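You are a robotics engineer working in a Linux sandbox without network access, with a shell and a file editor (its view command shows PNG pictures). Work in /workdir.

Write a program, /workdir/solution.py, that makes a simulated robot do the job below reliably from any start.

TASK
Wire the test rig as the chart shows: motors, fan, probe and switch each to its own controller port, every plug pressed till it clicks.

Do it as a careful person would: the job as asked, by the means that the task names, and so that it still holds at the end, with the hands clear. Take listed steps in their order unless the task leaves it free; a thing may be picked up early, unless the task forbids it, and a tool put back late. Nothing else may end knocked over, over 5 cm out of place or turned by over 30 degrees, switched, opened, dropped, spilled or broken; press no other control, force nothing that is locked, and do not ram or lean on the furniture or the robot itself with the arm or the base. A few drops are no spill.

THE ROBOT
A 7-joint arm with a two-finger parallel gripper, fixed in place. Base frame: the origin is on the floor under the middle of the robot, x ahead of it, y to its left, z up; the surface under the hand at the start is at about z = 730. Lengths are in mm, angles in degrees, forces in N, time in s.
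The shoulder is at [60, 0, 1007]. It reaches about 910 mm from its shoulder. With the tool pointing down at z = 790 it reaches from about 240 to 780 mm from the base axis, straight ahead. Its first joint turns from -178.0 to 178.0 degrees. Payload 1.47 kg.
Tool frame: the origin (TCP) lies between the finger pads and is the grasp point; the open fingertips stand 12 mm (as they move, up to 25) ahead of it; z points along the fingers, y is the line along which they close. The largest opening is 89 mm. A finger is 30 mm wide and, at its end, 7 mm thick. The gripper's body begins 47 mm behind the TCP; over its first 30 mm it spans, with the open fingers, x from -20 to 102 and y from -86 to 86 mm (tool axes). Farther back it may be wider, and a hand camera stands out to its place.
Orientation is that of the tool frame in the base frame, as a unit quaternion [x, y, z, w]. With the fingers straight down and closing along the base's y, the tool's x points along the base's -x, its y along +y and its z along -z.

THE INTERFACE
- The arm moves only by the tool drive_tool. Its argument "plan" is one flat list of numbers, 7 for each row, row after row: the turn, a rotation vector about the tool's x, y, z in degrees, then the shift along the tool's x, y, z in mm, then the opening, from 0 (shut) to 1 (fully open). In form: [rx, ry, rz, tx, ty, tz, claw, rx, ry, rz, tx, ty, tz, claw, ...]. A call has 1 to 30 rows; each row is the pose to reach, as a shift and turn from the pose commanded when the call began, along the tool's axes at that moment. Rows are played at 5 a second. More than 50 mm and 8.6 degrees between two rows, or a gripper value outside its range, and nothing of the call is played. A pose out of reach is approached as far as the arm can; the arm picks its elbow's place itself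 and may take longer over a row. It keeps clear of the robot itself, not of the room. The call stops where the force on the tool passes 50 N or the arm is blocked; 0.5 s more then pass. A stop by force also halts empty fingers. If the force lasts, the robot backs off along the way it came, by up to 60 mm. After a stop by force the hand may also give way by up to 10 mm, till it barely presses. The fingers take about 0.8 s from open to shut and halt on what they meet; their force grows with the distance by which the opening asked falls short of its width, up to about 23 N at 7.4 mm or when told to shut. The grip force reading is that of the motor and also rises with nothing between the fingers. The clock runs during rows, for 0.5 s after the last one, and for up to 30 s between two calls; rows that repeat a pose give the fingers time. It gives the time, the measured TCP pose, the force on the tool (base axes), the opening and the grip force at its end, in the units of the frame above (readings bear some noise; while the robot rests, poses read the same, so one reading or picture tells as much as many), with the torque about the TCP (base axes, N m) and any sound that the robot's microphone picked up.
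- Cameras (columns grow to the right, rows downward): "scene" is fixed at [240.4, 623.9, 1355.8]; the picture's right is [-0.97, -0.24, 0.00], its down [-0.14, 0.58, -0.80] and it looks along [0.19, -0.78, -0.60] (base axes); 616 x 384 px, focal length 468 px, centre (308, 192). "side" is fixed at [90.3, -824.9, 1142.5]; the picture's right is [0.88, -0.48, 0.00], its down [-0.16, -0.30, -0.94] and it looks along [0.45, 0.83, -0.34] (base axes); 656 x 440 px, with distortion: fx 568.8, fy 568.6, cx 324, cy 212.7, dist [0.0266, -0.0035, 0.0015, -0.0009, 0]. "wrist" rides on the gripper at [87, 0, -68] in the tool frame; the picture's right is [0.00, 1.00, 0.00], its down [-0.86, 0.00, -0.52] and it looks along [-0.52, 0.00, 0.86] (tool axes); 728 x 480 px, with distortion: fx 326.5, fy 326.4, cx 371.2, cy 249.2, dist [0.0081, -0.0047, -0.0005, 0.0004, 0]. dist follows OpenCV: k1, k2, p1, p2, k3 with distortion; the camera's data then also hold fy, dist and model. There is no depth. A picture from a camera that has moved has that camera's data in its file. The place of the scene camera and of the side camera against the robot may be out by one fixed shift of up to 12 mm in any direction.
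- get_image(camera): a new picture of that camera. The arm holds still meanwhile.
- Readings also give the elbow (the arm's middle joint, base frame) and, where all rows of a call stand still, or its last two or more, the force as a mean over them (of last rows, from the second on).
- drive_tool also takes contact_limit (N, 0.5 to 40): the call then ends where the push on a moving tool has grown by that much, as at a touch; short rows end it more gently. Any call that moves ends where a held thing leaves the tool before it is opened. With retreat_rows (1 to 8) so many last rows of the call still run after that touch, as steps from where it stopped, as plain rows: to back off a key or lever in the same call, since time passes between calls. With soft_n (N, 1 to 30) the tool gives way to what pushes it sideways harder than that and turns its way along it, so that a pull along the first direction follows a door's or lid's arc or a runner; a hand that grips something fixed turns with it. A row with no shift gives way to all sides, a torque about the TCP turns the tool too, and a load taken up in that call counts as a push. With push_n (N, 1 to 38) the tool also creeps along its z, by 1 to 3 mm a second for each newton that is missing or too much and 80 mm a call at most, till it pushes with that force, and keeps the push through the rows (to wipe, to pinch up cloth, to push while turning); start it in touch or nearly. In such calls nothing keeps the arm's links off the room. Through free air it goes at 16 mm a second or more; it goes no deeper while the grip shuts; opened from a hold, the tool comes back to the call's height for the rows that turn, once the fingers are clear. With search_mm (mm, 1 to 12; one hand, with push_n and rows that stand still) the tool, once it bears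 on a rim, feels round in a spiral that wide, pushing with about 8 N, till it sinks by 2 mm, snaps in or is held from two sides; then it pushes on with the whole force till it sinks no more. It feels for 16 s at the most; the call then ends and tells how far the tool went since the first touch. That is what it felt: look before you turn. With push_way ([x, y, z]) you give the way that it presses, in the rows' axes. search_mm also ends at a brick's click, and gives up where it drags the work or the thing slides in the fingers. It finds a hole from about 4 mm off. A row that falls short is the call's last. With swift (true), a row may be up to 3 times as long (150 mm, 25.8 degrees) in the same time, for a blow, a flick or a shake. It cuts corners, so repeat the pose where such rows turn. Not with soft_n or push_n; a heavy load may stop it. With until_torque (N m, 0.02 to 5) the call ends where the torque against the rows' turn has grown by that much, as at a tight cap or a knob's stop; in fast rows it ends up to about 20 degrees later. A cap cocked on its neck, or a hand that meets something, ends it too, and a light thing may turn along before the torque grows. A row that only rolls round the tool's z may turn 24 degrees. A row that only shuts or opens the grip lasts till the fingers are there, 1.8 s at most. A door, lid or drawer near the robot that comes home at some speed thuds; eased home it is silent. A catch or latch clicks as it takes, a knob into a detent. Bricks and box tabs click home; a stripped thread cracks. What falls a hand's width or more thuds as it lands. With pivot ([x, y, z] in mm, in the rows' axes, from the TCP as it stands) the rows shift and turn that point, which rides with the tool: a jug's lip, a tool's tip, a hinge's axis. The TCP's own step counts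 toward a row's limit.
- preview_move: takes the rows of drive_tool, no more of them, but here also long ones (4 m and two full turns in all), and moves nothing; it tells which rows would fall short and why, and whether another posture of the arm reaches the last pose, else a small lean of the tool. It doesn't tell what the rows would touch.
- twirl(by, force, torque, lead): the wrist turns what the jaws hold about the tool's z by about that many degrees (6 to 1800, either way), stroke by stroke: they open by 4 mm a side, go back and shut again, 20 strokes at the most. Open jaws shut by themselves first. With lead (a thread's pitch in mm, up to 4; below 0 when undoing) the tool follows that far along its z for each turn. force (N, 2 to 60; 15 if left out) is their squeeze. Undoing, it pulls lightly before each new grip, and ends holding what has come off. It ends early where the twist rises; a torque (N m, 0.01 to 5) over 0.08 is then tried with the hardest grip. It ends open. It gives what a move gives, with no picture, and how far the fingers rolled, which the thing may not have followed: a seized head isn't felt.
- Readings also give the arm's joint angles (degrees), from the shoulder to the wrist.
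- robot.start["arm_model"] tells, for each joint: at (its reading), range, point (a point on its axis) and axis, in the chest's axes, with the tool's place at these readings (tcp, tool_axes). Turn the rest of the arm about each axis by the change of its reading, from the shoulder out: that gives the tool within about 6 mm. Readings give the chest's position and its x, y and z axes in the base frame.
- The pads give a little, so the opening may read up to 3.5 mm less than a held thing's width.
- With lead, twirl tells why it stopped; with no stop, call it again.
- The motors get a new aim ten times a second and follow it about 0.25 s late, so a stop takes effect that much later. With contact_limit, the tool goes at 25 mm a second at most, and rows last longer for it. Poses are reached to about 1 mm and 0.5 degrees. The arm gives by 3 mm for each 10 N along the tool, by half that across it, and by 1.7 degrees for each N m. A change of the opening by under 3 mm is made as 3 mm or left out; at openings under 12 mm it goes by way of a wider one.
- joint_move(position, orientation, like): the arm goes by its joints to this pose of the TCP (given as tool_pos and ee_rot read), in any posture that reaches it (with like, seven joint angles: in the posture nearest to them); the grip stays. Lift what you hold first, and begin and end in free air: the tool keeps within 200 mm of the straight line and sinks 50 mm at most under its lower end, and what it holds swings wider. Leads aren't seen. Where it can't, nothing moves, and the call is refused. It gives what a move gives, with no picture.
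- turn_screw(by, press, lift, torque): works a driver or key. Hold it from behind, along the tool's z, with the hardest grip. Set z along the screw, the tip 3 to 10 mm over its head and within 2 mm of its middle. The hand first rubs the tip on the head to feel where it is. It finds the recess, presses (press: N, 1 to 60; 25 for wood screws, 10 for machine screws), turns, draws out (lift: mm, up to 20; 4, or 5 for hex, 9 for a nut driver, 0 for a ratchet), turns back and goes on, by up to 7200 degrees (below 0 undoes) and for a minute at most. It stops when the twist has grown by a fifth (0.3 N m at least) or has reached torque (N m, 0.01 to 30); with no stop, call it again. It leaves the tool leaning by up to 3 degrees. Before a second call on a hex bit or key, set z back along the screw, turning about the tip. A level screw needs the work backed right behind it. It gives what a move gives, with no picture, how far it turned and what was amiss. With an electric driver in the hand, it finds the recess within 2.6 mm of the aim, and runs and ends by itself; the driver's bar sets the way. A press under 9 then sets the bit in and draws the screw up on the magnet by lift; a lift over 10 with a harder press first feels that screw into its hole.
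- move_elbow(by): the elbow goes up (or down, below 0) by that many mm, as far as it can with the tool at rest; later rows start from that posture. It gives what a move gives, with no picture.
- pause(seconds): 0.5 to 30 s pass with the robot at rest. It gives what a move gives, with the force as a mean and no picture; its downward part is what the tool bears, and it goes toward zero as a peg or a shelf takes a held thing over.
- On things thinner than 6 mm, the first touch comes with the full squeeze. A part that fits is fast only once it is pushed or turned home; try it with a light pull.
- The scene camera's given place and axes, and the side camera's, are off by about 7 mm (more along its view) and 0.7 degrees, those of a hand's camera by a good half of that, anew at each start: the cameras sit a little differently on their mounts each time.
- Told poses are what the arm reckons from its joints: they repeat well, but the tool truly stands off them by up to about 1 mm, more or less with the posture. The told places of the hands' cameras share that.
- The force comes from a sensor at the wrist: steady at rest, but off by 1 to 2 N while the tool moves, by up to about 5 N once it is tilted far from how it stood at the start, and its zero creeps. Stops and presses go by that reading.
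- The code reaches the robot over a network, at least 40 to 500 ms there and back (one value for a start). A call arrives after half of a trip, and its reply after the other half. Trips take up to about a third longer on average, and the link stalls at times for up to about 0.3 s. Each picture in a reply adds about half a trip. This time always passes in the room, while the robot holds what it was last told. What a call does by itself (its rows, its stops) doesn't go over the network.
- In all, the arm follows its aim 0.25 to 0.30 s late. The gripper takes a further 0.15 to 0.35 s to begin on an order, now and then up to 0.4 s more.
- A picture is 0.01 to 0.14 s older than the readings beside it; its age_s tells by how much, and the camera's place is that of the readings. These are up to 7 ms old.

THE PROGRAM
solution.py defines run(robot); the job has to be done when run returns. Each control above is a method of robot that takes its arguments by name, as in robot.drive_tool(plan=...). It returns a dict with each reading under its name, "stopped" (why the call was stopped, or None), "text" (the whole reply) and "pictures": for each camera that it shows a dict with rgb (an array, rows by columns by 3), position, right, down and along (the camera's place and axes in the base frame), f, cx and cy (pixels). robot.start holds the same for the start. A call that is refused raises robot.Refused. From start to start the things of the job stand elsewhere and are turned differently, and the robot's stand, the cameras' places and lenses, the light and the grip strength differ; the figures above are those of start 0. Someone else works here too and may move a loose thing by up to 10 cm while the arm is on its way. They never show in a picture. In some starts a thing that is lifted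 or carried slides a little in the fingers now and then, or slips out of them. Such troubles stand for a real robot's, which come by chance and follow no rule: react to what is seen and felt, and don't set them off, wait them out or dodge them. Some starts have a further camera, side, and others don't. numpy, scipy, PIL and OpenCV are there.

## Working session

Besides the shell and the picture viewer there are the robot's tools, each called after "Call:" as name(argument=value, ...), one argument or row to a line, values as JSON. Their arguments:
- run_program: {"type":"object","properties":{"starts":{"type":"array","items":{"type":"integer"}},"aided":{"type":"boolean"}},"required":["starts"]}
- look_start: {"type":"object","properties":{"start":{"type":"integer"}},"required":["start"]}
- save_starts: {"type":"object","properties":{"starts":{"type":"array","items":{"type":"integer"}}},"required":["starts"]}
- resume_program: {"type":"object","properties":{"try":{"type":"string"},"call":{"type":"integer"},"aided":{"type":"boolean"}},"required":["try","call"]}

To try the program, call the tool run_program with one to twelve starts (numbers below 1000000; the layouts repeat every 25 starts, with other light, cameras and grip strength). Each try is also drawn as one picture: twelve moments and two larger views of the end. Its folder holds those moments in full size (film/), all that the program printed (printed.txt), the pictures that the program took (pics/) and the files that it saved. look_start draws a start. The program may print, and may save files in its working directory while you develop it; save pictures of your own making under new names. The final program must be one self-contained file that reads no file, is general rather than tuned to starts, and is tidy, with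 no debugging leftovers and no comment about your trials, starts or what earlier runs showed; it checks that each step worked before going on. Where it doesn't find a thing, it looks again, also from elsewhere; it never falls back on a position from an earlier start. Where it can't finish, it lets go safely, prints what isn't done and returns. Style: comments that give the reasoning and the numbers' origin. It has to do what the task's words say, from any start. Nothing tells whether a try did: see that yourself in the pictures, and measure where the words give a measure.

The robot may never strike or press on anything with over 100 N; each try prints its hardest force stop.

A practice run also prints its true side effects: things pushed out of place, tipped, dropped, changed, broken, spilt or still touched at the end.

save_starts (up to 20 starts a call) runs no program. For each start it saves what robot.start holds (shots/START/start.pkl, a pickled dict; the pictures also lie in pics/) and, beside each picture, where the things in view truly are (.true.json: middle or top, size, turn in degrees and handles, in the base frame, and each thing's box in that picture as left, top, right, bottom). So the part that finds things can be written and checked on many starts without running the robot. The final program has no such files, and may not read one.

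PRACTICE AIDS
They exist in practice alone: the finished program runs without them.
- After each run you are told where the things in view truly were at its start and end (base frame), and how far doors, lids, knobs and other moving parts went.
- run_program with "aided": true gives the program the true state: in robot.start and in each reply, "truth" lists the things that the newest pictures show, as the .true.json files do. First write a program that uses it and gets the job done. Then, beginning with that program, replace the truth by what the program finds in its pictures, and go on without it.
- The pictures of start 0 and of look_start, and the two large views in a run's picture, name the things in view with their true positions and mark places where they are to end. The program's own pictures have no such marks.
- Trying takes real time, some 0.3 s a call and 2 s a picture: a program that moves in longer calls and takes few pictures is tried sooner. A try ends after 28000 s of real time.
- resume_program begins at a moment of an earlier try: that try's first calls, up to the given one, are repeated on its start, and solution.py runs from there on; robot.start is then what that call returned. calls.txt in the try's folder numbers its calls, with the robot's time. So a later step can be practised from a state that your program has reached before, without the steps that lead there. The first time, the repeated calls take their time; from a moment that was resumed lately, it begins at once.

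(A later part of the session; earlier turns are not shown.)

```bash
cd /workdir; wc -l src/*; cat src/p7*
```

```text
    12 src/dev.py
    93 src/p1_base.py
   183 src/p2_arm.py
   265 src/p3_rig.py
   386 src/p4_plug.py
   190 src/p5_room.py
    93 src/p6_insert.py
   731 src/p7_job.py
  1953 total


# ---------------------------------------------------------------- the job

NEUTRAL = vec(0, -20, 0, 125, 0, 55, 0)     # hand high over the bench's front, every joint free

# Rig-frame target, distance, yaw and lean of the views that calibrate the camera:
# two far apart for its turn, three from around for its shift.
CALIBRATION = [((60, 190, 5), 340, 0, 28), ((60, -190, 5), 340, 0, 28), ((40, 0, 25), 270, -80, 5),
               ((40, 0, 25), 270, 80, 5), ((40, 0, 25), 270, 160, -10)]

# Rig-frame target, distance and lean of the views that cover the leads' reach.
OVERVIEW = [((-20, -20, 5), 400, 19), ((100, -230, 5), 390, 32), ((100, 200, 5), 390, 32),
            ((-135, 140, 5), 320, 12), ((-135, -180, 5), 320, 12)]

# For a plug that those do not show: nearer views, row by row.
SEARCH = [((x, y, 5), 330 if x > -100 and abs(y) < 250 else 270, 19)
          for x, way in ((-190, 1), (-60, -1), (90, 1)) for y in (-300, -130, 40, 210)[::way]]


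# Along the row of ports, so that one side of each port is still free. The probe and
# the fan come before the ports in front of them, over which the camera has to hang.
ORDER = ["height probe", "end switch", "cooling fan", "extruder motor", "gantry motor", "bed motor"]
ATTEMPTS = 12       # steps and tries for one plug
LIFTS = 6           # moves to undo a weave; four leads make six pairs
PATIENCE = 4000.0   # s; twelve plugs take about half of that
FRONT = -240.0      # in the rig's frame, 30 mm short of the bench's edge
NEAR = 60.0         # a move this short leaves the curl in a cable as it is
TAUT = 393.0        # from a socket to the middle of the lead's other plug; 400 pulls with 1 N


def holding(arm):
    """Whether the shut fingers have something between them; a cable reads 2 to 3 mm."""
    return arm.claw == 0 and arm.opening > 1


class Job:
    def __init__(self, robot):
        self.arm = Arm(robot)
        self.kinematics = self.arm.kinematics
        self.rig, self.mount, self.gain = None, np.zeros(6), np.ones(3)
        self.filled = []        # sockets whose plug has clicked
        self.views, self.plugs, self.cables, self.room = [], [], None, None
        self.stale = True       # whether those need a new look
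        self.rest = []          # black plugs that are not of the lead in hand
        self.spots = []         # where the plug in hand has been laid so far
        self.lifted = []        # plugs that have been lifted out of a weave, as they lay
        self.pops = 0           # pulled-out plugs that have been looked for

    # ------------------------------------------------------------ moving and looking

    def sweep_gap(self, a, b):
        """Least margin of the hand, the elbow and the robot's own foot on the way
        between two postures, unless that at an end is as small."""
        gaps = []
        for t in np.linspace(0, 1, 12):
            p, R, points, _ = self.kinematics.forward(a + (b - a) * t)
            over = headroom(self.rig, p, R) if self.rig else p[2] - BENCH_Z - 180
            gaps.append(min(over, points[3, 2] - BENCH_Z - 200, np.hypot(*p[:2]) - 200))
        return min(gaps) - min(gaps[0], gaps[-1], 0)

    def routes(self, goal):
        """Ways to a posture, the simplest first."""
        def raised(q, by):
            p, R = self.kinematics.forward(q)[:2]
            return (self.kinematics.follow([(p + by * UP, R)], q) or [q])[0]

        yield [goal]
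        for by in (120, 220):
            a, b = raised(self.arm.q, by), raised(goal, by)
            # With the upper arm upright, the elbow changes sides without the hand dipping.
            upright = (a + b) / 2 * vec(1, 0, 1, 0, 1, 0, 1) + vec(0, -10, 0, 120, 0, 60, 0)
            for vias in ([b], [a], [upright], [NEUTRAL], [a, b], [NEUTRAL, b], [a, NEUTRAL],
                         [a, upright, b], [a, NEUTRAL, b]):
                yield vias + [goal]

    def travel(self, goal):
        """The empty hand to a posture, high enough over everything."""
        best = (-np.inf, None)
        for route in self.routes(goal):
            gap = min(self.sweep_gap(a, b) for a, b in zip([self.arm.q] + route, route))
            if gap > best[0]:
                best = (gap, route)
            if gap > -8:
                break
        log("travel", len(best[1]), round(best[0]))  #dev
        for q in best[1]:
            self.arm.swing(q)

    def view(self):
        return View(self.arm.picture(), self.mount, self.gain)

    def look(self, target, distance, yaw=0, lean=19):
        """A view of the target, with another lean if need be; None if out of reach."""
        for change in (0, -12, 12, -24):
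            chain = self.kinematics.postures([view_pose(target, distance, yaw, lean + change)], self.arm.q)[0]
            if chain:
                self.travel(chain[0])
                return self.view()
        return None

    def survey(self):
        """Find the rig, and calibrate the hand camera on it."""
        self.arm.grip(0)
        for x, y, distance in ((560, 0, 400), (480, 120, 430), (480, -120, 430), (660, 0, 400)):
            view = self.look(vec(x, y, BENCH_Z), distance)
            rig = view and find_rig(view)
            if rig:
                views = [self.look(rig.world(target), distance, rig.yaw + yaw, lean)
                         for target, distance, yaw, lean in CALIBRATION]
                rig, mount, share = calibrate([view] + [v for v in views if v], rig)
                log("rig", rig.origin, rig.yaw, mount, share)  #dev
                if share > 0.6:
                    self.rig, self.mount, self.gain = rig, mount, white_balance(view, rig)
                    return
        raise Trouble("the rig was not found")

    def overview(self, misses=0):
        """Find the loose plugs. Each time that one was missed, look harder and from other places."""
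        rig = self.rig
        self.arm.grip(0)
        aside = 45 * heading(137 * misses) * (misses > 1)
        views = [self.look(rig.world(target) + aside, distance, rig.yaw, lean)
                 for target, distance, lean in (SEARCH if misses else OVERVIEW)]
        self.views = views = [view for view in views if view]
        if self.arm.sounds.count("pop") > self.pops:
            # A black cable can pass for a mouth in one view, but not in two.
            self.filled = [socket for socket in self.filled if sum(mouth_shows(view, rig, socket) for view in views) < 2]
        self.pops = self.arm.sounds.count("pop")
        xs, ys = rig.plan_axes()
        level = BENCH_Z + BODY_HEIGHT + 30 * (misses % 3 == 2)
        self.plugs = find_plugs(views, rig, self.filled, xs[:-110], ys, level, everywhere=misses > 0)
        self.cables, self.room = bench_maps(views, rig)
        self.stale = False
        log("SEEN", misses, "".join(sorted(plug.colour[2] for plug in self.plugs)), len(self.filled))  #dev
        for plug in self.plugs: log("  plug", plug, self.rig.local(plug.middle), plug.views)  #dev

    def inspect(self, plug):
        """The plug as three near views show it, and those views; the hand keeps above the cables."""
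        self.arm.grip(0)
        yaw, distance = bearing(plug.p) / 2, 250 if self.rig.support(plug.middle) == BENCH_Z else 320
        views = [self.look(plug.middle + plug_axes(yaw) @ aside, distance, yaw)
                 for aside in ((-45, 55, 0), (-45, -55, 0), (35, 0, 0))]
        views = [view for view in views if view]
        xs, ys = (c + np.arange(-130, 130.0) for c in plug.p[:2])
        near = find_plugs(views, self.rig, self.filled, xs, ys, plug.p[2] + BODY_HEIGHT / 2)
        near = [found for found in near if not is_among(found, self.others(plug))]
        self.plugs = self.others(plug) + near
        found = min((found for found in near if found.colour == plug.colour),
                    key=lambda found: np.linalg.norm(found.middle - plug.middle), default=None)
        if found is None:
            raise Trouble(f"the {plug.colour} plug does not show from near")
        log("  INSPECT", found, self.rig.local(found.middle), found.views, "moved", found.middle - plug.middle)  #dev
        return found, views

    def approach(self, plug, posture, pose, height):
        """Come down to so high over the plug's grasp pose, and return how it lies now:
        someone may have moved it, and the hand may push its cable on the way."""
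        arm = self.arm
        arm.grip(GRASP_OPENING)
        self.travel(posture)
        found = refind_plug(self.view(), plug)
        if found is None:
            raise Trouble(f"the {plug.colour} plug is no longer where it was")
        p, R = pose(found)
        for over, step in ((60, 20), (height, 5)):
            if not arm.move(p + over * UP, R, step=step, contact_limit=8):
                raise Awkward(f"something is in the hand's way over the {plug.colour} plug")
        return refind_plug(self.view(), found) or found

    def others(self, plug):
        return [other for other in self.plugs if not is_among(other, [plug])]

    def boxes(self, plug):
        return obstacles(self.rig, self.filled, self.others(plug))

    # ------------------------------------------------------------ planning

    def carries(self, pick, grip, socket):
        """For each way in which the gripped plug can enter the socket: the camera's
        side, and the poses from over the pick to the seat."""
        for facing in grip.facings():
            seat = grip.seat_pose(self.rig, socket, facing)
            if clearance(self.rig, *seat, obstacles(self.rig, self.filled), grip.width) > -1:
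                # To a port the way is free; to a device it leads over the arched leads.
                top = seat[0][2] + 75 if is_port(socket) else BENCH_Z + 240
                yield facing, [*carry_poses(pick, seat, top), seat]

    def route(self, plug, socket):
        """The posture over the plug from which it can be picked as it lies and brought
        to the socket, or None."""
        grip = Grip(heel_range(socket)[1], plug.on_side)
        pick = pick_pose(self.rig, plug, grip.behind)
        # A plug that rests on its nose has its back 0.25 mm higher for each degree.
        afloat = lift_of(self.rig, plug) >= 5.5 + 0.25 * max(plug.dip, 0)
        on_controller = self.rig.support(plug.middle) > BENCH_Z + PLATE_TOP
        if afloat or on_controller or abs(plug.dip) > 36 or clearance(self.rig, *pick, self.boxes(plug)) < 0:
            return None
        options = [self.kinematics.postures([(pick[0] + 110 * UP, pick[1]), pick, *poses], self.arm.q, key=1)
                   for _, poses in self.carries(pick, grip, socket)]
        chain = min(options, key=lambda option: option[1], default=[None])[0]
        return chain and chain[0]

    def free_spots(self, plug, socket, anchor):
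        """Places on bare bench from which the plug can be picked, with its cable trailing
        back: to the anchor, if its other end is plugged in."""
        rig, options = self.rig, []
        behind = rig.world(anchor) if anchor else plug.point(-200, 0, 0)
        empty = [port[1] for _, port, _ in WIRING.values() if port not in self.filled]
        for x, y in np.mgrid[-230:-69:20, -350:276:25].reshape(2, -1).T:
            p = rig.world((x, y, BODY_HEIGHT / 2))
            reach, way, line = np.hypot(*(p - behind)[:2]), np.linalg.norm(p - plug.p), bearing(p - behind)
            # A place that has been tried is not tried again soon.
            cost = sum(max(0, 3 - np.linalg.norm(p - tried) / 30) for tried in self.spots)
            if way < NEAR and self.spots:
                # Laid out once and still askew, it has a curled cable; it is turned where it lies.
                cost, line = 0.3 * len(self.spots) + way / 60, line + wrap(plug.yaw - bearing(plug.p - behind))
                bends = [(bend, abs(bend) / 60) for bend in range(-80, 81, 20) if bend or way > 30]
            elif way > 30 and ((250 < reach < 345) if anchor else (200 < reach < 450)):
                # The cable keeps the bend that it gets at the port, so it should not lean over empty ones.
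                cost += way / 150 if anchor is None else (
                    abs(reach - 315) / 40 + way / 500 + any((port - anchor[1]) * (y - anchor[1]) > 0 for port in empty))
                bends = [(bend, abs(bend) / 25) for bend in range(-45, 46, 15)]
            else:
                continue
            for bend, effort in bends:
                spot = Plug(plug.colour, p, plug_axes(line + bend))
                # The wrist bends most for a plug that heads toward the robot.
                strain = 1.5 * np.cos(np.radians(spot.yaw - bearing(p))) ** 2
                options.append((cost + effort + self.crowding(spot) + strain, bend, spot))
        options.sort(key=lambda option: option[0])
        # Let go, a plug turns by some 15 degrees, and its cable takes back up to 0.6 of a
        # bend. One on its side may stay so or fall flat.
        rolls = (0, 90) if plug.on_side else (0,)
        for play in (15, 0):
            for _, bend, spot in options[:100]:
                turns = (min(0, -0.6 * bend) - play, max(0, -0.6 * bend) + play) if play else (0,)
                if all(self.route(Plug(None, spot.p, plug_axes(spot.yaw + by, 0, roll)), socket) is not None
                       for roll in rolls[:1 + bool(play)] for by in turns):
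                    yield spot

    def crowding(self, spot):
        """0 if there is bare bench for the fingers around a plug that lies so."""
        room = on_plan(self.room, self.rig, np.array([spot.point(-5, 0, 0), spot.point(-22, 0, 0)]))
        return max(0, 28 - room.min()) / 4

    def is_folded(self, plug):
        return self.rig.local(plug.p)[0] > -100 and twin_of(plug, self.others(plug)) is not None

    def spots_across(self, plug):
        """For a lead that lies folded beside the rig. Plugged in from there, it would swing
        its other end against the rig; drawn across the front, it opens out on free bench."""
        y, side = (-170, -1) if self.rig.local(plug.p)[1] > 0 else (110, 1)
        places = [self.rig.world((x, y + aside, BODY_HEIGHT / 2)) for x in (-130, -110, -150) for aside in (0, 35, -35)]
        for yaw in (100, 130, 160):     # the wrist may not turn all the way
            spots = [Plug(plug.colour, p, plug_axes(self.rig.yaw + side * yaw)) for p in places]
            yield from sorted(spots, key=self.crowding)[:4]

    def pinches(self, plug, scatter):
        """The best pinch that leaves the hand room, for the camera at the nose and at the cable."""
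        boxes = self.boxes(plug)
        options = pinches(self.rig, plug, boxes, scatter)[:150]
        ways = (options, map(Pinch.flipped, options))
        return [pinch for way in ways for pinch in islice(
            (pinch for pinch in way if clearance(self.rig, pinch.p, pinch.R, boxes, pinch.opening, 1) > -0.5), 1)]
< truncated lines 276-456 >
...re is read at rest
        view = self.view()
        grip = grip.measured(view, 6) or grip
        if arm.p[2] > p[2] + NOSE_LENGTH + 15 or grip.behind < heel_range(socket)[0] - 1.5:
            return False        # the way is blocked, or the plug has slid back between the fingers
        p, R = grip.seat_pose(self.rig, socket, facing)
        return Insertion(arm, p + rig_offset(view, self.rig), R).run()

    def plug_in(self, plug, socket, posture):
        arm = self.arm
        grip = self.pick(plug, socket, posture)
        pick, ways = (arm.p, arm.R), []
        for facing, poses in self.carries(pick, grip, socket):
            chain = self.kinematics.follow(poses, arm.q)
            if chain:
                cost = self.kinematics.strain(np.array(chain)).max() + abs(chain[-1] - arm.q).max() / 200
                ways.append((cost, facing, poses))
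        if not ways:
            raise Awkward(f"the {plug.colour} plug cannot reach its socket in this grip")
        _, facing, poses = min(ways)
        # A raised nose cannot be pressed down. Swung nose down and put back, the plug
        # has its cable bent the other way.
        raised = plug.dip < -11
        poses = poses[:5] if raised else poses
        arm.shift(45 * UP, step=12)
        arm.pass_through(poses)
        if arm.opening < 8:
            raise Trouble(f"the {plug.colour} plug slipped from the fingers")
        if raised or not self.insert(grip, socket, facing):
            self.rise(poses[-2][0][2])
            if arm.opening > 8:
                arm.pass_through([*poses[-2::-1], pick])
                arm.move(pick[0] + UP, pick[1], step=5, contact_limit=4)
            raise Awkward(f"the {plug.colour} plug did not go in")
        log("SEATED", socket, facing)  #dev
        self.filled.append(socket)
        self.stale = True
        arm.grip(grip.width + 10)
        self.rise(BENCH_Z + 250)

    def rise(self, height):
        """Up out of the cables, gently: a plug pulls out at 10 N. Where the hand has
        hooked one, it slips out from under it, first away from the camera's side."""
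        arm = self.arm
        away = bearing(-arm.R[:, 0])
        for k in range(8):
            if arm.p[2] > height - 5 or arm.move(vec(*arm.p[:2], height), step=10, contact_limit=5):
                return
            log("HOOKED", arm.p, arm.force)  #dev
            arm.shift(-5 * UP)
            arm.shift(30 * heading(away + (0, 90, -90, -90, 90, 180, 180, 0)[k]), step=10, contact_limit=5)

    def let_go(self):
        """Set down whatever the fingers hold, and get clear."""
        arm = self.arm
        if holding(arm):
            gap = clearance(self.rig, arm.p, arm.R, obstacles(self.rig, self.filled), arm.opening)
            if gap > 8:
                arm.shift((4 - gap) * UP, step=10, contact_limit=3)
        if arm.claw == 0:
            arm.grip(arm.opening + 9)
        self.rise(BENCH_Z + (250 if self.rig.local(arm.p)[0] > -60 else 130))

    # ------------------------------------------------------------ lead by lead

    def drawback(self, plug, partners, socket):
        """For the choice of the end that goes first. The other end keeps its bearing from the
        port and comes to rest up to 310 mm away, which may be past the bench's edge. From
        nearer than 270 it is pushed about, and may roll or climb the rig."""
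        if self.is_folded(plug):
            return abs(self.rig.local(plug.p)[1]) / 30      # the inner plug draws the lead open
        cost = float(is_hemmed(plug, self.cables, self.rig) or self.route(plug, socket) is None)
        for x, y, _ in (self.rig.local(other.p) - socket for other in partners if other is not plug):
            reach = np.hypot(x, y)
            cost += max((270 - reach) / 50, (reach - 330) / 150, 0) + 3 * (310 * x / reach < FRONT)
        return cost

    def shift(self, plug, socket, anchor, failures):
        """Move a plug that cannot be plugged in as it lies. Returns about how it lies then, if that is known."""
        if anchor or not self.is_folded(plug):
            return self.lay_out(plug, self.free_spots(plug, socket, anchor), anchor, failures)
        self.lay_out(plug, self.spots_across(plug), None, failures)
        self.stale, self.spots = True, []
        return None

    def connect(self, socket, choose, anchor):
        """Put one of the plugs that choose offers into the socket. anchor is the socket
        that holds the lead's other end, or None."""
        plug, tried, picks, misses, self.spots = None, [], 0, 0, []

        def failures(plug):
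            """How often it has been handled and still lies as it did."""
            return sum(np.linalg.norm(plug.p - was.p) < 15 and abs(wrap(plug.yaw - was.yaw)) < 20
                       and abs(plug.dip - was.dip) < 12 for was in tried)

        for _ in range(ATTEMPTS):
            if socket in self.filled or misses > 4 or self.arm.time > PATIENCE:
                break
            try:
                if plug is None:
                    if self.stale:
                        self.overview(misses)
                    plugs = choose(misses)
                    if not plugs:
                        raise Trouble("a plug was not seen")
                    plug = min(plugs, key=lambda plug: 2 * failures(plug) + (
                        len(plugs) > 1 and self.drawback(plug, [] if anchor else plugs, socket)))
                plug, views = self.inspect(plug)
                folded = anchor is None and self.is_folded(plug)
                hemmed = failures(plug) < 2 and is_hemmed(plug, bench_maps(views, self.rig)[0], self.rig)
                if hemmed: log("HEMMED")  #dev
                # A pick may fail by chance; after two, the plug is moved.
                posture = None if folded or hemmed or picks > 1 else self.route(plug, socket)
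                if posture is None:
                    moved = self.shift(plug, socket, anchor, max(0, failures(plug) - picks))
                    tried.append(plug)
                    plug, picks = moved, 0
                else:
                    log("PICK", plug, self.rig.local(plug.middle), socket)  #dev
                    picks += 1
                    self.plug_in(plug, socket, posture)
            except Trouble as trouble:
                log("TROUBLE", trouble)  #dev
                tried += [plug] if plug else []
                # An awkward plug is still about where it was; after anything else, look afresh.
                if not isinstance(trouble, Awkward) or failures(plug) > 3:
                    misses += plug is None or failures(plug) > 1
                    plug, picks, self.stale = None, 0, True
                self.let_go()
            except Exception:  #dev
                import traceback; log("BUG", traceback.format_exc()); print(traceback.format_exc()[-400:])  #dev
                plug, self.stale = None, True; self.let_go()  #dev
        if socket not in self.filled:
            raise Trouble(f"no plug could be brought home in the socket at {socket}")

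    def loose(self, colour):
        return [plug for plug in self.plugs if plug.colour == colour]

    def ends_in(self, name):
        return sum(socket in self.filled for socket in WIRING[name][1:])

    def black_leads(self):
        """The pairs of loose black plugs that share a cable, and the plugs left over."""
        pairs, odd = [], self.loose("black")
        for partner in (lambda plug: trace(plug, odd, self.cables, self.rig)[0], lambda plug: twin_of(plug, odd)):
            for plug in list(odd):
                other = plug in odd and partner(plug)
                if other:
                    pairs.append([plug, other])
                    odd = [left for left in odd if left not in (plug, other)]
        return pairs, odd

    def on_rig(self, plugs):
        return any(self.rig.support(plug.middle) > BENCH_Z for plug in plugs)

    def stretched_leads(self):
        """The loose leads in front of the rig, one of each colour."""
        leads = {}
        for plug in self.plugs:
            if plug.colour not in leads and not self.is_folded(plug):
                end, track = trace(plug, self.loose(plug.colour), self.cables, self.rig)
                if end:
                    leads[plug.colour] = Lead((plug, end), track)
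        return list(leads.values())

    def ways_apart(self, lead, end, leads, crossed):
        """Spots to which this end of a lead can be lifted so that the weave gets less, each with its
        cost. It swings about a point between the last lead that it lies on and the first over it."""
        plug, line = lead.plugs[end], lead.line[::1 - 2 * end]
        over, under = ([abs(end * len(line) - step) for colour, step in side if colour == lead.colour]
                       for side in zip(*crossed))
        passed = [step for step in over if step < min(under, default=0)]
        if not passed:
            return
        free = (max(passed) + min(under)) // 2
        pairs = [(upper, lower, abs(end * len(line) - step)) for (upper, step), (lower, _) in crossed]
        kept = [(upper, lower) for upper, lower, step in pairs if upper != lead.colour or step > free]
        yaws = bearing(plug.p[:2] - line[free]) + np.arange(-80, 81, 4)
        left = [weave(kept + [(lead.colour, other.colour) for other in leads
                              if other is not lead and other.is_crossed_by(line[free], yaw, free + 20)]) for yaw in yaws]
        # The cable is stiff and will not lie quite straight, so neighbouring directions count too.
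        gains = weave([pair[:2] for pair in pairs]) - gaussian_filter(vec(*left), 2)
        for yaw, gain in zip(yaws, gains):
            p = vec(*line[free], BENCH_Z + BODY_HEIGHT / 2) + (free + 8) * heading(yaw)
            spot, (x, y, _) = Plug(plug.colour, p, plug_axes(yaw)), self.rig.local(p)
            if gain > 0.4 and FRONT < x < -70 and -350 < y < 280:
                tried = sum(is_among(plug, [was]) for was in self.lifted)
                yield 8 * tried - 10 * gain + abs(yaw - yaws.mean()) / 40 + self.crowding(spot) / 2, spot

    def unweave(self, leads, crossed):
        """Where leads lie over one another in a ring, lift one end out of it. False if none will do."""
        ways = [(sorted(self.ways_apart(lead, end, leads, crossed), key=lambda way: way[0]), lead.plugs[end])
                for lead in leads for end in (0, 1)]
        spots, plug = min(ways, key=lambda way: way[0][0][0] if way[0] else np.inf)
        if not spots or len(self.lifted) >= LIFTS:
            return False
        log("UNWEAVE", plug.colour, [round(cost, 1) for cost, _ in spots[:3]])  #dev
        self.lifted.append(plug)
        self.stale = True
        self.lay_out(self.inspect(plug)[0], (spot for _, spot in spots), None, 0)
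        return True

    def topmost(self, due):
        """The first lead, or the one that lies over it, or over that in turn; None if leads had
        to be moved first. Lifted from under another, a lead would carry it onto the rig."""
        leads = self.stretched_leads()
        name, crossed, passed = due[0], crossings(self.views, leads), []
        while True:
            passed.append(WIRING[name][0])
            over = [upper for (upper, _), (lower, _) in crossed if lower == passed[-1]]
            higher = [other for other in due if WIRING[other][0] in over and WIRING[other][0] not in passed]
            if not higher:
                return None if over and self.unweave(leads, crossed) else name
            name = higher[0]

    def wire(self, name):
        colour, port, socket = WIRING[name]
        # Leads of this colour, besides this one, that lie loose.
        alike = sum(WIRING[other][0] == colour and not self.ends_in(other) for other in WIRING if other != name)

        def first_end(_):
            plugs = self.loose(colour)
            if alike:
                pairs, odd = self.black_leads()
                pairs += [odd] if odd and len(pairs) == alike else []
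                # The leads in front go before the coiled ones beside the rig, which need the room.
                plugs = min(pairs, default=[], key=lambda pair: (
                    not self.on_rig(pair), any(map(self.is_folded, pair)), self.rig.local(pair[0].p)[1]))
            self.rest = [plug for plug in self.loose(colour) if plug not in plugs]
            return plugs

        def second_end(misses):
            """The plugs of the other black leads are those that have not moved, or that pair up."""
            plugs = [plug for plug in self.loose(colour) if not (alike and is_among(plug, self.rest))]
            if len(self.loose(colour)) - len(plugs) < 2 * alike:
                pairs, odd = self.black_leads()
                plugs = [plug for plug in plugs if plug in odd and (len(pairs) == alike or misses)]
            return plugs

        if not self.ends_in(name):
            self.connect(port, first_end, None)
        anchor, free = (port, socket) if port in self.filled else (socket, port)
        self.connect(free, second_end, anchor)

    def due(self, turns):
        """The leads that can be taken up now, the most urgent first."""
        # With two black leads half wired, their loose ends could not be told apart.
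        begun = [WIRING[name][0] for name in ORDER if self.ends_in(name) == 1]
        due = [name for name in ORDER if turns[name] < 2 and self.ends_in(name) == (WIRING[name][0] in begun)]
        # A lead that has been dragged onto the rig is in the others' way.
        dragged = {name for name in due if self.on_rig(self.loose(WIRING[name][0]))}
        return sorted(due, key=lambda name: (turns[name], -self.ends_in(name), name not in dragged))

    def work(self):
        """Wire lead after lead, and give each that fails a second turn."""
        turns = dict.fromkeys(ORDER, 0)
        for _ in range(2 * len(ORDER) + LIFTS + 2):
            try:
                if self.stale:
                    self.overview(misses=int(self.arm.sounds.count("pop") > self.pops))
                due = self.due(turns)
                if not due or self.arm.time > PATIENCE:
                    return
                name = due[0] if self.ends_in(due[0]) else self.topmost(due)
                if name:
                    turns[name] += 1
                    log("WIRE", name, round(self.arm.time))  #dev
                    self.wire(name)
            except Trouble as trouble:
                log("TROUBLE", trouble)  #dev
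                print(f"Trouble: {trouble}.")
                self.let_go()


def run(robot):
    job = Job(robot)
    try:
        job.survey()
        job.work()
        job.travel(NEUTRAL)
    except Trouble as trouble:
        print(f"Stopped: {trouble}.")
    for name in ORDER:
        if job.ends_in(name) < 2:
            print(f"Not wired: {name}.")
    print(len(job.filled), "".join(s[0] for s in job.arm.sounds), "loose", len(job.plugs))  #dev
```

```bash
cd /workdir; cat src/p1* src/p2*
```

```text
"""Wire the test rig as its chart shows.

The hand camera finds the rig and is calibrated on it. Then, lead by lead, one plug goes
into its controller port and the other into its device: a plug is found in several views,
laid out on free bench if it cannot be gripped as it lies, picked with a leaning hand, turned
nose down, and felt into its socket. It counts as home only when its click is heard.

Lengths are in mm, angles in degrees, forces in N.
"""
import re
from itertools import accumulate, combinations, islice, permutations, product

import cv2
import numpy as np
from scipy.ndimage import gaussian_filter, label, map_coordinates
from scipy.optimize import least_squares
from scipy.spatial.distance import cdist
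from scipy.spatial.transform import Rotation

# ---------------------------------------------------------------- geometry

UP = np.array([0.0, 0.0, 1.0])


def vec(*values):
    return np.array(values, float)


def unit(v):
    return v / np.linalg.norm(v)


def heading(degrees):
    """Level unit vector, turned from the base's x."""
    return vec(np.cos(np.radians(degrees)), np.sin(np.radians(degrees)), 0)


def bearing(v):
    return np.degrees(np.arctan2(v[1], v[0]))


def wrap(degrees):
    return (degrees + 180) % 360 - 180


def turn(rotvec):
    """Rotation matrix of a rotation vector in degrees."""
    return cv2.Rodrigues(np.radians(np.array(rotvec, float)))[0]


def turn_of(R):
    return Rotation.from_matrix(R).as_rotvec(degrees=True)


def plug_axes(yaw, dip=0.0, roll=0.0):
    """Axes (nose, side, top) of a plug that heads to yaw with its nose dipped."""
    return turn([0, 0, yaw]) @ turn([0, dip, 0]) @ turn([roll, 0, 0])


def hand_axes(axes, lean):
    """Tool axes for a grip on a plug's sides. With lean 0 the fingers point at
    its top face, with 90 along its nose; the camera is on the side of the top."""
    c, s = np.cos(np.radians(lean)), np.sin(np.radians(lean))
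    return axes @ np.array([[c, 0, s], [0, -1, 0], [s, 0, -c]])


# ------------------------------------------------- the things (measured, mm)

# Rig frame: origin on the bench under the middle of the controller's row of
# ports, x toward the devices, y along the row. Sizes were triangulated from
# hand-camera pictures.
BENCH_Z = 730.0
PLATE_TOP, CONTROLLER_TOP = 12.0, 38.0
NOSE_WIDTH = {"black": 12.0, "red": 7.0, "blue": 9.5, "yellow": 9.5}

# The chart: device -> lead colour, controller port, device socket (mouths).
WIRING = {
    "extruder motor": ("black", (0, 16, 40), (122, 140, 62)),    # port EXTR
    "cooling fan": ("red", (0, -16, 40), (122, 84, 34)),         # port FAN
    "bed motor": ("black", (0, 80, 40), (122, 28, 62)),          # port BED
    "height probe": ("blue", (0, -80, 40), (122, -28, 34)),      # port PROBE
    "gantry motor": ("black", (0, 48, 40), (122, -84, 62)),      # port GANTRY
    "end switch": ("yellow", (0, -48, 40), (122, -140, 34)),     # port STOP
}

# Plug frame: origin in the middle of the shoulder, x along the nose.
BODY_LENGTH, BODY_WIDTH, BODY_HEIGHT, NOSE_LENGTH = 16.0, 14.0, 10.0, 7.0
LEAD_LENGTH = 400.0


# The hand: tool frame.
FULL_OPENING = 89.0
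CAMERA = vec(87, 0, -68)


# ---------------------------------------------------------------- the arm

class Trouble(Exception):
    """A step did not work; the job tries again from a fresh look."""


class Awkward(Trouble):
    """A plug cannot be gripped as it lies."""


class Kinematics:
    """The arm's joints. Postures are chosen here, because a chain of straight moves
    would wind the wrist up against its limits. q is a posture or a stack of them."""

    def __init__(self, start):
        model = start["arm_model"]
        chest, axes = vec(*start["chest position"]), np.array(start["chest axes"], float)
        points = np.vstack([model["point"], model["tcp"]]) @ axes + chest
        self.zero, self.base, self.links = np.array(model["at"], float), points[0], np.diff(points, axis=0)
        self.axes = np.array([unit(a) for a in model["axis"] @ axes])
        self.crosses = np.cross(np.eye(3), self.axes[:, None])      # as matrices, for Rodrigues' formula
        self.R = Rotation.from_matrix((model["tool_axes"] @ axes).T).as_matrix()
        self.low, self.high = np.array(model["range"], float).T + [[4], [-4]]
        # Elbow and wrist stay bent one way, and short of where the robot stops to spare itself.
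        self.low[[3, 5]], self.high[[1, 3, 5]] = (8, 10), (85, 176, 140)

    def forward(self, q):
        """TCP, tool axes, and a point and the direction of each joint's axis."""
        angle = np.radians(q - self.zero)[..., None, None]
        turns = np.eye(3) + np.sin(angle) * self.crosses + (1 - np.cos(angle)) * (self.crosses @ self.crosses)
        frames = np.stack(list(accumulate(np.moveaxis(turns, -3, 0), np.matmul)), -3)
        links, axes = ((frames @ local[..., None])[..., 0] for local in (self.links, self.axes))
        ends = self.base + links.cumsum(-2)
        return ends[..., 6, :], frames[..., 6, :, :] @ self.R, ends - links, axes

    def off_centre(self, q):
        return (2 * q - self.low - self.high) / (self.high - self.low)

    def inverse(self, p, R, q, rounds):
        """Postures for a pose near each of q, and which were found. Spare freedom shuns the limits."""
        i, j = [1, 2, 0], [2, 0, 1]
        for k in range(rounds):
            tcp, now, points, axes = self.forward(q)
            left, levers = R @ now.swapaxes(1, 2), (tcp[:, None] - points) / 300
            axis = (left[:, j, i] - left[:, i, j]) / 2
            sine = np.linalg.norm(axis, axis=1) + 1e-9
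            angle = np.arctan2(sine, (left.trace(0, 1, 2) - 1) / 2)
            error = np.hstack([(p - tcp) / 300, axis * (angle / sine)[:, None]])[..., None]
            J = np.dstack([axes[..., i] * levers[..., j] - axes[..., j] * levers[..., i], axes]).swapaxes(1, 2)
            pull = -0.3 * self.off_centre(q) ** 5 * (k < rounds - 6)
            for _ in range(2):      # the second time without the joints that run into a limit
                inverse = J.swapaxes(1, 2) @ np.linalg.inv(J @ J.swapaxes(1, 2) + 1e-4 * np.eye(6))
                step = (inverse @ (error - J @ pull[..., None]))[..., 0] + pull
                free = ~np.where(step < 0, q <= self.low, q >= self.high)
                if free.all():
                    break
                J, pull = J * free[:, None], pull * free
            q = np.clip(q + np.degrees(step / np.maximum(1, abs(step).max(1, keepdims=True) / 0.4)), self.low, self.high)
        return q, np.linalg.norm(error, axis=(1, 2)) < 0.003

    def strain(self, q):
        """Small for a posture with room in every joint and the elbow high and in line."""
        first, second, third = np.moveaxis(q, -1, 0)[:3]
        low = np.maximum(0, BENCH_Z + 300 - self.forward(q)[2][..., 3, 2]) / 50
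        # The robot refuses joint moves that end with the elbow far back on the left, or far out to one side.
        back = np.maximum(0, -25 - second) / 15 * (third > 10)
        out = np.interp(abs(first), (85, 95, 120, 150), (0, 1, 1, 4)) * (second > 30)
        return (self.off_centre(q) ** 6).sum(-1) + (third / 150) ** 2 + low + back + out

    def extend(self, chains, poses):
        """The chains of postures, led on through the poses; those that break are dropped."""
        for pose in poses:
            if len(chains):
                q, found = self.inverse(*pose, chains[:, -1], 20)
                chains = np.hstack([chains, q[:, None]])[found]
        # Where a pose needs quite another posture, the change begins at the poses before it.
        for k in range(-2, -len(poses) - 1, -1) if len(chains) else ():
            sudden = abs(chains[:, k + 1] - chains[:, k]).max(1) > 45
            if sudden.any():
                q, found = self.inverse(*poses[k], (chains[:, k - 1] + 2 * chains[:, k + 1]) / 3, 12)
                chains[sudden & found, k] = q[sudden & found]
        # Between two postures the tool must stay near the straight line.
        tcp, midway = self.forward(chains)[0], self.forward((chains[:, 1:] + chains[:, :-1]) / 2)[0]
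        stray = np.linalg.norm(midway - (tcp[:, 1:] + tcp[:, :-1]) / 2, axis=2).max(1, initial=0)
        return chains[(stray < 45) & (abs(np.diff(chains, axis=1)).max((1, 2), initial=0) < 110)]

    def follow(self, poses, q):
        """An unbroken chain of postures that leads on from q through the poses, or None.
        Near a joint's limit it may take a swing of the elbow to get under way."""
        first, found = self.inverse(*poses[0], q + np.outer((0, 1, -1, 2, -2, 3, -3), (12, 0, -12, 0, 0, 0, 0)), 20)
        chains = self.extend(np.stack([np.broadcast_to(q, first.shape), first], 1)[found], poses[1:])
        return next((list(chain[1:]) for chain in chains), None)

    def postures(self, poses, now, key=0):
        """The least strained chain of postures through the poses, solved outward
        from the one numbered key, and its cost; None and infinity if there is none."""
        az = bearing(poses[key][0])
        seeds = [now, vec(az, 0, 0, 120, 0, 60, 0)]
        for s in (1, -1):
            seeds += [vec(az, 20, 0, 120, -s * 90, 70, s * 150),
                      vec(az + s * 50, 50, -s * 50, 120, -s * 30, 60, s * 140),
                      vec(az - s * 40, 50, s * 50, 100, -s * 50, 120, s * 160)]
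        q, found = self.inverse(*poses[key], np.array(seeds), 36)
        chains = self.extend(self.extend(q[found, None], poses[:key][::-1])[:, ::-1], poses[key + 1:])
        costs = self.strain(chains).max(1) + abs(chains[:, 0] - now).max(1) / 600
        return (list(chains[costs.argmin()]), costs.min()) if (costs < 4.5).any() else (None, np.inf)


class Arm:
    """Moves in base coordinates, and the newest readings."""

    def __init__(self, robot):
        self.robot = robot
        self.kinematics = Kinematics(robot.start)
        self.sounds = []
        self.note(robot.start)
        self.claw = min(1.0, self.opening / FULL_OPENING)

    def note(self, reply):
        self.p = vec(*reply["tool_pos"])
        self.R = Rotation.from_quat(reply["ee_rot"]).as_matrix()
        self.q = vec(*reply["joint angles"])
        self.force = vec(*reply["contact_force"])
        self.opening = reply["opening"]
        self.stopped = reply.get("stopped")
        self.touched = "force" in (self.stopped or "")
        self.time = reply["time"]
        self.sounds += re.findall(r"snap|pop", str(reply.get("heard")))
        log("   t%.0f" % reply["time"], self.p, "F", self.force, "op", self.opening, "q", self.q.round().astype(int), reply.get("heard") or "", (self.stopped or "")[:50])  #dev

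    def shift(self, by, turned=(0, 0, 0), step=30.0, hold=0, **options):
        """Straight move in rows of at most step mm and 7 degrees. False if stopped."""
        whole = np.r_[self.R.T @ turned, self.R.T @ by]
        rows = max(1, int(np.ceil(max(np.linalg.norm(by) / step, np.linalg.norm(turned) / 7))))
        rows = min(rows, 30 - hold)
        plan = [[*(whole * min(k + 1, rows) / rows), self.claw] for k in range(rows + hold)]
        self.note(self.robot.drive_tool(plan=np.ravel(plan).tolist(), **options))
        return not self.stopped

    def move(self, p, R=None, **options):
        """Measured from where the tool is, so each move also takes out the last one's error."""
        return self.shift(p - self.p, turn_of((self.R if R is None else R) @ self.R.T), **options)

    def grip(self, opening):
        if opening / FULL_OPENING != self.claw:
            self.claw = opening / FULL_OPENING
            self.shift(np.zeros(3), hold=3)

    def swing(self, q):
        """By the joints to the posture q. If that is refused, the tool follows
        the same way in straight pieces, which ends near that posture too."""
        p, R = self.kinematics.forward(q)[:2]
        try:
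            self.note(self.robot.joint_move(position=p.tolist(), like=q.tolist(),
                                            orientation=Rotation.from_matrix(R).as_quat().tolist()))
        except self.robot.Refused:
            log("refused", q)  #dev
            start, pieces = self.q, int(abs(q - self.q).max() / 35) + 1
            for k in range(1, pieces + 1):
                self.move(*self.kinematics.forward(start + (q - start) * k / pieces)[:2], step=20)
                if self.stopped:
                    break
        if self.stopped:
            raise Trouble(f"a move was stopped ({self.stopped})")

    def pass_through(self, poses):
        """By the joints through all of these poses but the last, which is only prepared for."""
        chain = None
        for k, pose in enumerate(poses[:-1]):
            chain = chain or self.kinematics.follow(poses[k:], self.q)
            if chain:
                self.swing(chain[0])
                chain = chain[1:] if abs(self.q - chain[0]).max() < 15 else None
            elif not self.move(*pose, step=15):
                raise Trouble(f"a move was stopped ({self.stopped})")

    def picture(self):
        reply = self.robot.get_image(camera="wrist")
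        shot = {**reply["pictures"]["wrist"], "tcp": self.p, "tool": self.R, "opening": self.opening}
        keep(shot, reply)  #dev
        return shot
```

```bash
cd /workdir; sed -n 272,462p src/p7*
```

```text
        out, end = self.rig.world((-160 if x > -70 else x, y, 0)), spot.middle + pinch.along * spot.axes[:, 0]
        yaw = bearing(pinch.R[:, 0])
        about = wrap(spot.yaw + 180 * (abs(wrap(yaw - plug.yaw)) > 90) - yaw)
        far = end
        if anchor and not (self.spots and np.linalg.norm(spot.p - plug.p) < NEAR):
            behind = self.rig.world(anchor)
            far = behind + (TAUT + pinch.along) * heading(bearing(end - behind))
        stations = [((pinch.p + out) / 2, high - TIPS, 0)] if x > -70 else []
        stations += [(out + (end - out) * k / 3, high - TIPS, (k + 1) / 4) for k in range(4)]
        stations += [(far, BENCH_Z + 55, 1), (end, BENCH_Z, 1)]
        return ([(vec(*pinch.p[:2], z), pinch.R) for z in (pinch.p[2] + 110, pinch.p[2], high)]
                + [from_above(vec(*p[:2], z), yaw + about * turned) for p, z, turned in stations])

    # ------------------------------------------------------------ laying a plug out

    def lay_plan(self, plug, options, spots, anchor):
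        """The first spot that one of these pinches can bring the plug to: the spot, the
        pinch and its postures."""
        for spot in islice(spots, 15):
            ways = [(self.lay_poses(plug, pinch, spot, anchor), pinch) for pinch in options]
            plans = [(*self.kinematics.postures(poses, self.arm.q, key=1), pinch) for poses, pinch in ways
                     if all(np.hypot(*p[:2]) > 215 for p, _ in poses)]      # clear of the robot's foot
            chain, _, pinch = min(plans, key=lambda plan: plan[1], default=(None, None, None))
            if chain:
                return spot, pinch, chain
        raise Awkward(f"found no way to lay the {plug.colour} plug out")

    def lead(self, pose, posture):
        """Straight on with a lead in the fingers, feeling for a snag."""
        arm = self.arm
        arm.move(*pose, step=15, contact_limit=5)
        if arm.touched:
            raise Trouble("a lead has snagged")
        if abs(arm.q - posture).max() > 40 or np.linalg.norm(arm.p - pose[0]) > 10:
            arm.swing(posture)

    def lay_out(self, plug, spots, anchor, failures):
        """Take the plug from above, lay it on one of the spots, and return about how it lies."""
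        arm, scatter = self.arm, max(0, 0.7 * failures - 0.4)
        options = self.pinches(plug, scatter)
        # A pinch on the cable may catch another one with it, so it is not the first choice.
        if not options or (max(pinch.along for pinch in options) < -15 and (failures + (abs(plug.dip) > 10)) % 2 == 0):
            drawn = self.draw_off(plug)
            if drawn:
                return drawn
        if not options:
            raise Trouble(f"the fingers cannot get at the {plug.colour} plug")
        spot, planned, chain = self.lay_plan(plug, options, spots, anchor)
        log("LAY", plug, self.rig.local(plug.middle), "along", planned.along, "op", planned.opening, "->", round(spot.yaw), self.rig.local(spot.middle))  #dev

        def pinch_at(found):
            if np.linalg.norm(found.p - plug.p) < 1.5:
                return planned
            for pinch in self.pinches(found, scatter):
                if pinch.R[:, 0] @ planned.R[:, 0] > 0:
                    return pinch
            raise Awkward(f"the {plug.colour} plug has moved out of the fingers' way")

        self.plugs = self.others(plug)
        found = self.approach(plug, chain[0], lambda found: (pinch_at(found).p, pinch_at(found).R), 35)
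        pinch = pinch_at(found)
        arm.grip(pinch.opening)
        arm.move(pinch.p + 18 * UP, pinch.R, step=6, contact_limit=6, hold=1)
        arm.move(pinch.p - UP, pinch.R, step=2, contact_limit=3)
        arm.grip(0)
        log("  pinched along", pinch.along, "op", pinch.opening, "high %.1f" % (arm.p - pinch.p)[2], "width", arm.opening)  #dev
        if not holding(arm) or arm.opening > 19:
            raise Awkward(f"the fingers missed the {plug.colour} plug")
        *way, far, place = self.lay_poses(plug, pinch, spot, anchor)[2:]
        self.spots.append(spot.p)
        for pose, posture in zip(way, chain[2:]):
            self.lead(pose, posture)
        if anchor:
            # The leads keep their bends and spring back into them, unless pulled straight.
            arm.move(*far, step=3, contact_limit=2.5)
            log("  pulled", round(np.hypot(*(arm.p - self.rig.world(anchor))[:2]) - pinch.along), arm.force)  #dev
        if not holding(arm):
            raise Trouble(f"the {plug.colour} plug slipped from the fingers")
        arm.move(place[0] + 25 * UP, place[1], step=12, contact_limit=6)
        arm.move(place[0] + UP, place[1], step=3, contact_limit=3)
        arm.grip(GRASP_OPENING)
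        arm.shift(110 * UP, step=20)
        return spot

    def draw_off(self, plug):
        """No finger fits between the plug and a wall: the shut fingers press on it and draw
        it away. Returns about how it lies then, or None if they cannot get at it."""
        arm, boxes = self.arm, self.boxes(plug)
        top = plug.middle + (BODY_WIDTH if plug.on_side else BODY_HEIGHT) / 2 * UP
        for length, offset, side, flip in product((70, 30), (11, 15), (90, -90), (0, 180)):
            away = heading(plug.yaw + side)
            p, R = from_above(top + offset * away, plug.yaw + side + flip)
            if all(clearance(self.rig, p + way * away, R, boxes, 0, 1.5) > 0 for way in np.linspace(0, length, 6)):
                chain = self.kinematics.postures([(p + 110 * UP, R), (p, R), (p + length * away, R)], arm.q)[0]
                if chain:
                    log("DRAW", plug, self.rig.local(plug.middle), side, offset, length)  #dev
                    arm.grip(0)
                    self.travel(chain[0])
                    if arm.move(p + 12 * UP, R, step=15, contact_limit=6):
                        arm.move(p - 4 * UP, R, step=2, contact_limit=3)
                        arm.shift(length * away, step=3, push_n=4)
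                    self.rise(p[2] + 110)
                    self.plugs = self.others(plug)
                    return plug.moved(length / 2 * away)
        return None

    # ------------------------------------------------------------ plugging in

    def bed(self, p, R, ground):
        """Press the gripped plug on the ground till the heels are down too. It turns onto
        its face in the fingers at about 12 N, and then slides in them at about 22."""
        arm = self.arm
        arm.move(vec(*p[:2], arm.p[2] + 1), R, step=2, hold=1)
        free = arm.force[2]
        shut = arm.opening  #dev
        for _ in range(14):
            if arm.p[2] < ground + HEEL_GAP + 0.3 or arm.force[2] - free > 32:
                break
            arm.move(vec(*p[:2], arm.p[2] - 1.8), R, hold=1)
        gap = max(HEEL_GAP, arm.p[2] - ground)
        log("  BED gap %.1f force %.0f open %.1f -> %.1f" % (arm.p[2] - ground, arm.force[2] - free, shut, arm.opening))  #dev
        arm.shift((0.2 * (arm.force[2] - free) + 1) * UP, hold=1)      # the arm gives 0.2 mm per N
        return gap

    def close_on(self, plug, behind, roll):
        """Shut the fingers on the plug, rolled by so much, and leave it flat between level fingers."""
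        arm = self.arm
        (p, R), (low, rolled) = (pick_pose(self.rig, plug, behind, by) for by in (0, roll))
        if roll:
            arm.grip(NARROW_OPENING)
        arm.move(low + 6 * UP, rolled, step=5, contact_limit=6)
        arm.move(low - 4 * UP, rolled, step=1.5, contact_limit=3)
        early = arm.p[2] - low[2]
        if early > 1.5:
            raise Awkward(f"something lies under the fingers beside the {plug.colour} plug")
        # A plug that its cable holds askew is gripped higher, which leaves a way to press it flat.
        askew = roll or abs(plug.dip) > 6 or lift_of(self.rig, plug) > 2
        high = max(lift_of(self.rig, plug), 2.5) if askew else 0
        arm.shift((HEEL_GAP + max(0, high - (low - p)[2])) * UP)
        arm.grip(0)
        log("  grip early %.1f high %.1f roll %.0f open %.1f" % (early, high, roll, arm.opening))  #dev
        gap = self.bed(p, R, p[2] + (-HEEL_GAP if roll else early)) if askew and 8 < arm.opening < 18.5 else HEEL_GAP
        return Grip(behind, arm.opening < (BODY_WIDTH + BODY_HEIGHT) / 2, gap)

    def pick(self, plug, socket, posture):
        """Grip the plug so that it can go into the socket."""
        arm, (least, best, most) = self.arm, heel_range(socket)
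        # Level pads jam on a plug that is rolled by 18 to 52 degrees, so they roll with it.
        jams = abs(plug.tipped) > (34 if plug.on_side else 14)
        rolls = ([] if jams else [0]) + [way * np.copysign(16, plug.tipped) for way in (1, -1)]
        plug = self.approach(plug, posture, lambda found: pick_pose(self.rig, found, best), 18)
        for _ in range(5):
            grip = self.close_on(plug, best, rolls[0])
            if abs(arm.opening - grip.width) < 0.8:
                grip = grip.measured(self.view(), 12)
                if grip is None:
                    raise Awkward(f"the {plug.colour} plug does not show between the fingers")
                if least < grip.behind < most:
                    return grip
                plug = plug.moved((grip.behind - best) * heading(plug.yaw))
            elif BODY_HEIGHT < arm.opening < 18.5 and len(rolls) > 1:
                rolls.pop(0)
            else:
                raise Awkward(f"the fingers did not shut on the {plug.colour} plug's sides")
            arm.grip(NARROW_OPENING)
        raise Awkward(f"got no good grip on the {plug.colour} plug")

    def insert(self, grip, socket, facing):
        """Hover over the socket and take the seat's place from one picture of it and
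        the plug, so that the arm's and the camera's errors cancel. True if the plug clicked."""
        arm = self.arm
        p, R = grip.seat_pose(self.rig, socket, facing)
        arm.move(p + 45 * UP, R, step=12, contact_limit=8)
        arm.move(p + (NOSE_LENGTH + 7) * UP, R, step=5, contact_limit=8)
        arm.shift(np.zeros(3), hold=1)      # the pose that goes with the picture is read at rest
        view = self.view()
        grip = grip.measured(view, 6) or grip
        if arm.p[2] > p[2] + NOSE_LENGTH + 15 or grip.behind < heel_range(socket)[0] - 1.5:
            return False        # the way is blocked, or the plug has slid back between the fingers
        p, R = grip.seat_pose(self.rig, socket, facing)
        return Insertion(arm, p + rig_offset(view, self.rig), R).run()

    def plug_in(self, plug, socket, posture):
        arm = self.arm
        grip = self.pick(plug, socket, posture)
        pick, ways = (arm.p, arm.R), []
        for facing, poses in self.carries(pick, grip, socket):
            chain = self.kinematics.follow(poses, arm.q)
            if chain:
                cost = self.kinematics.strain(np.array(chain)).max() + abs(chain[-1] - arm.q).max() / 200
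                ways.append((cost, facing, poses))
```

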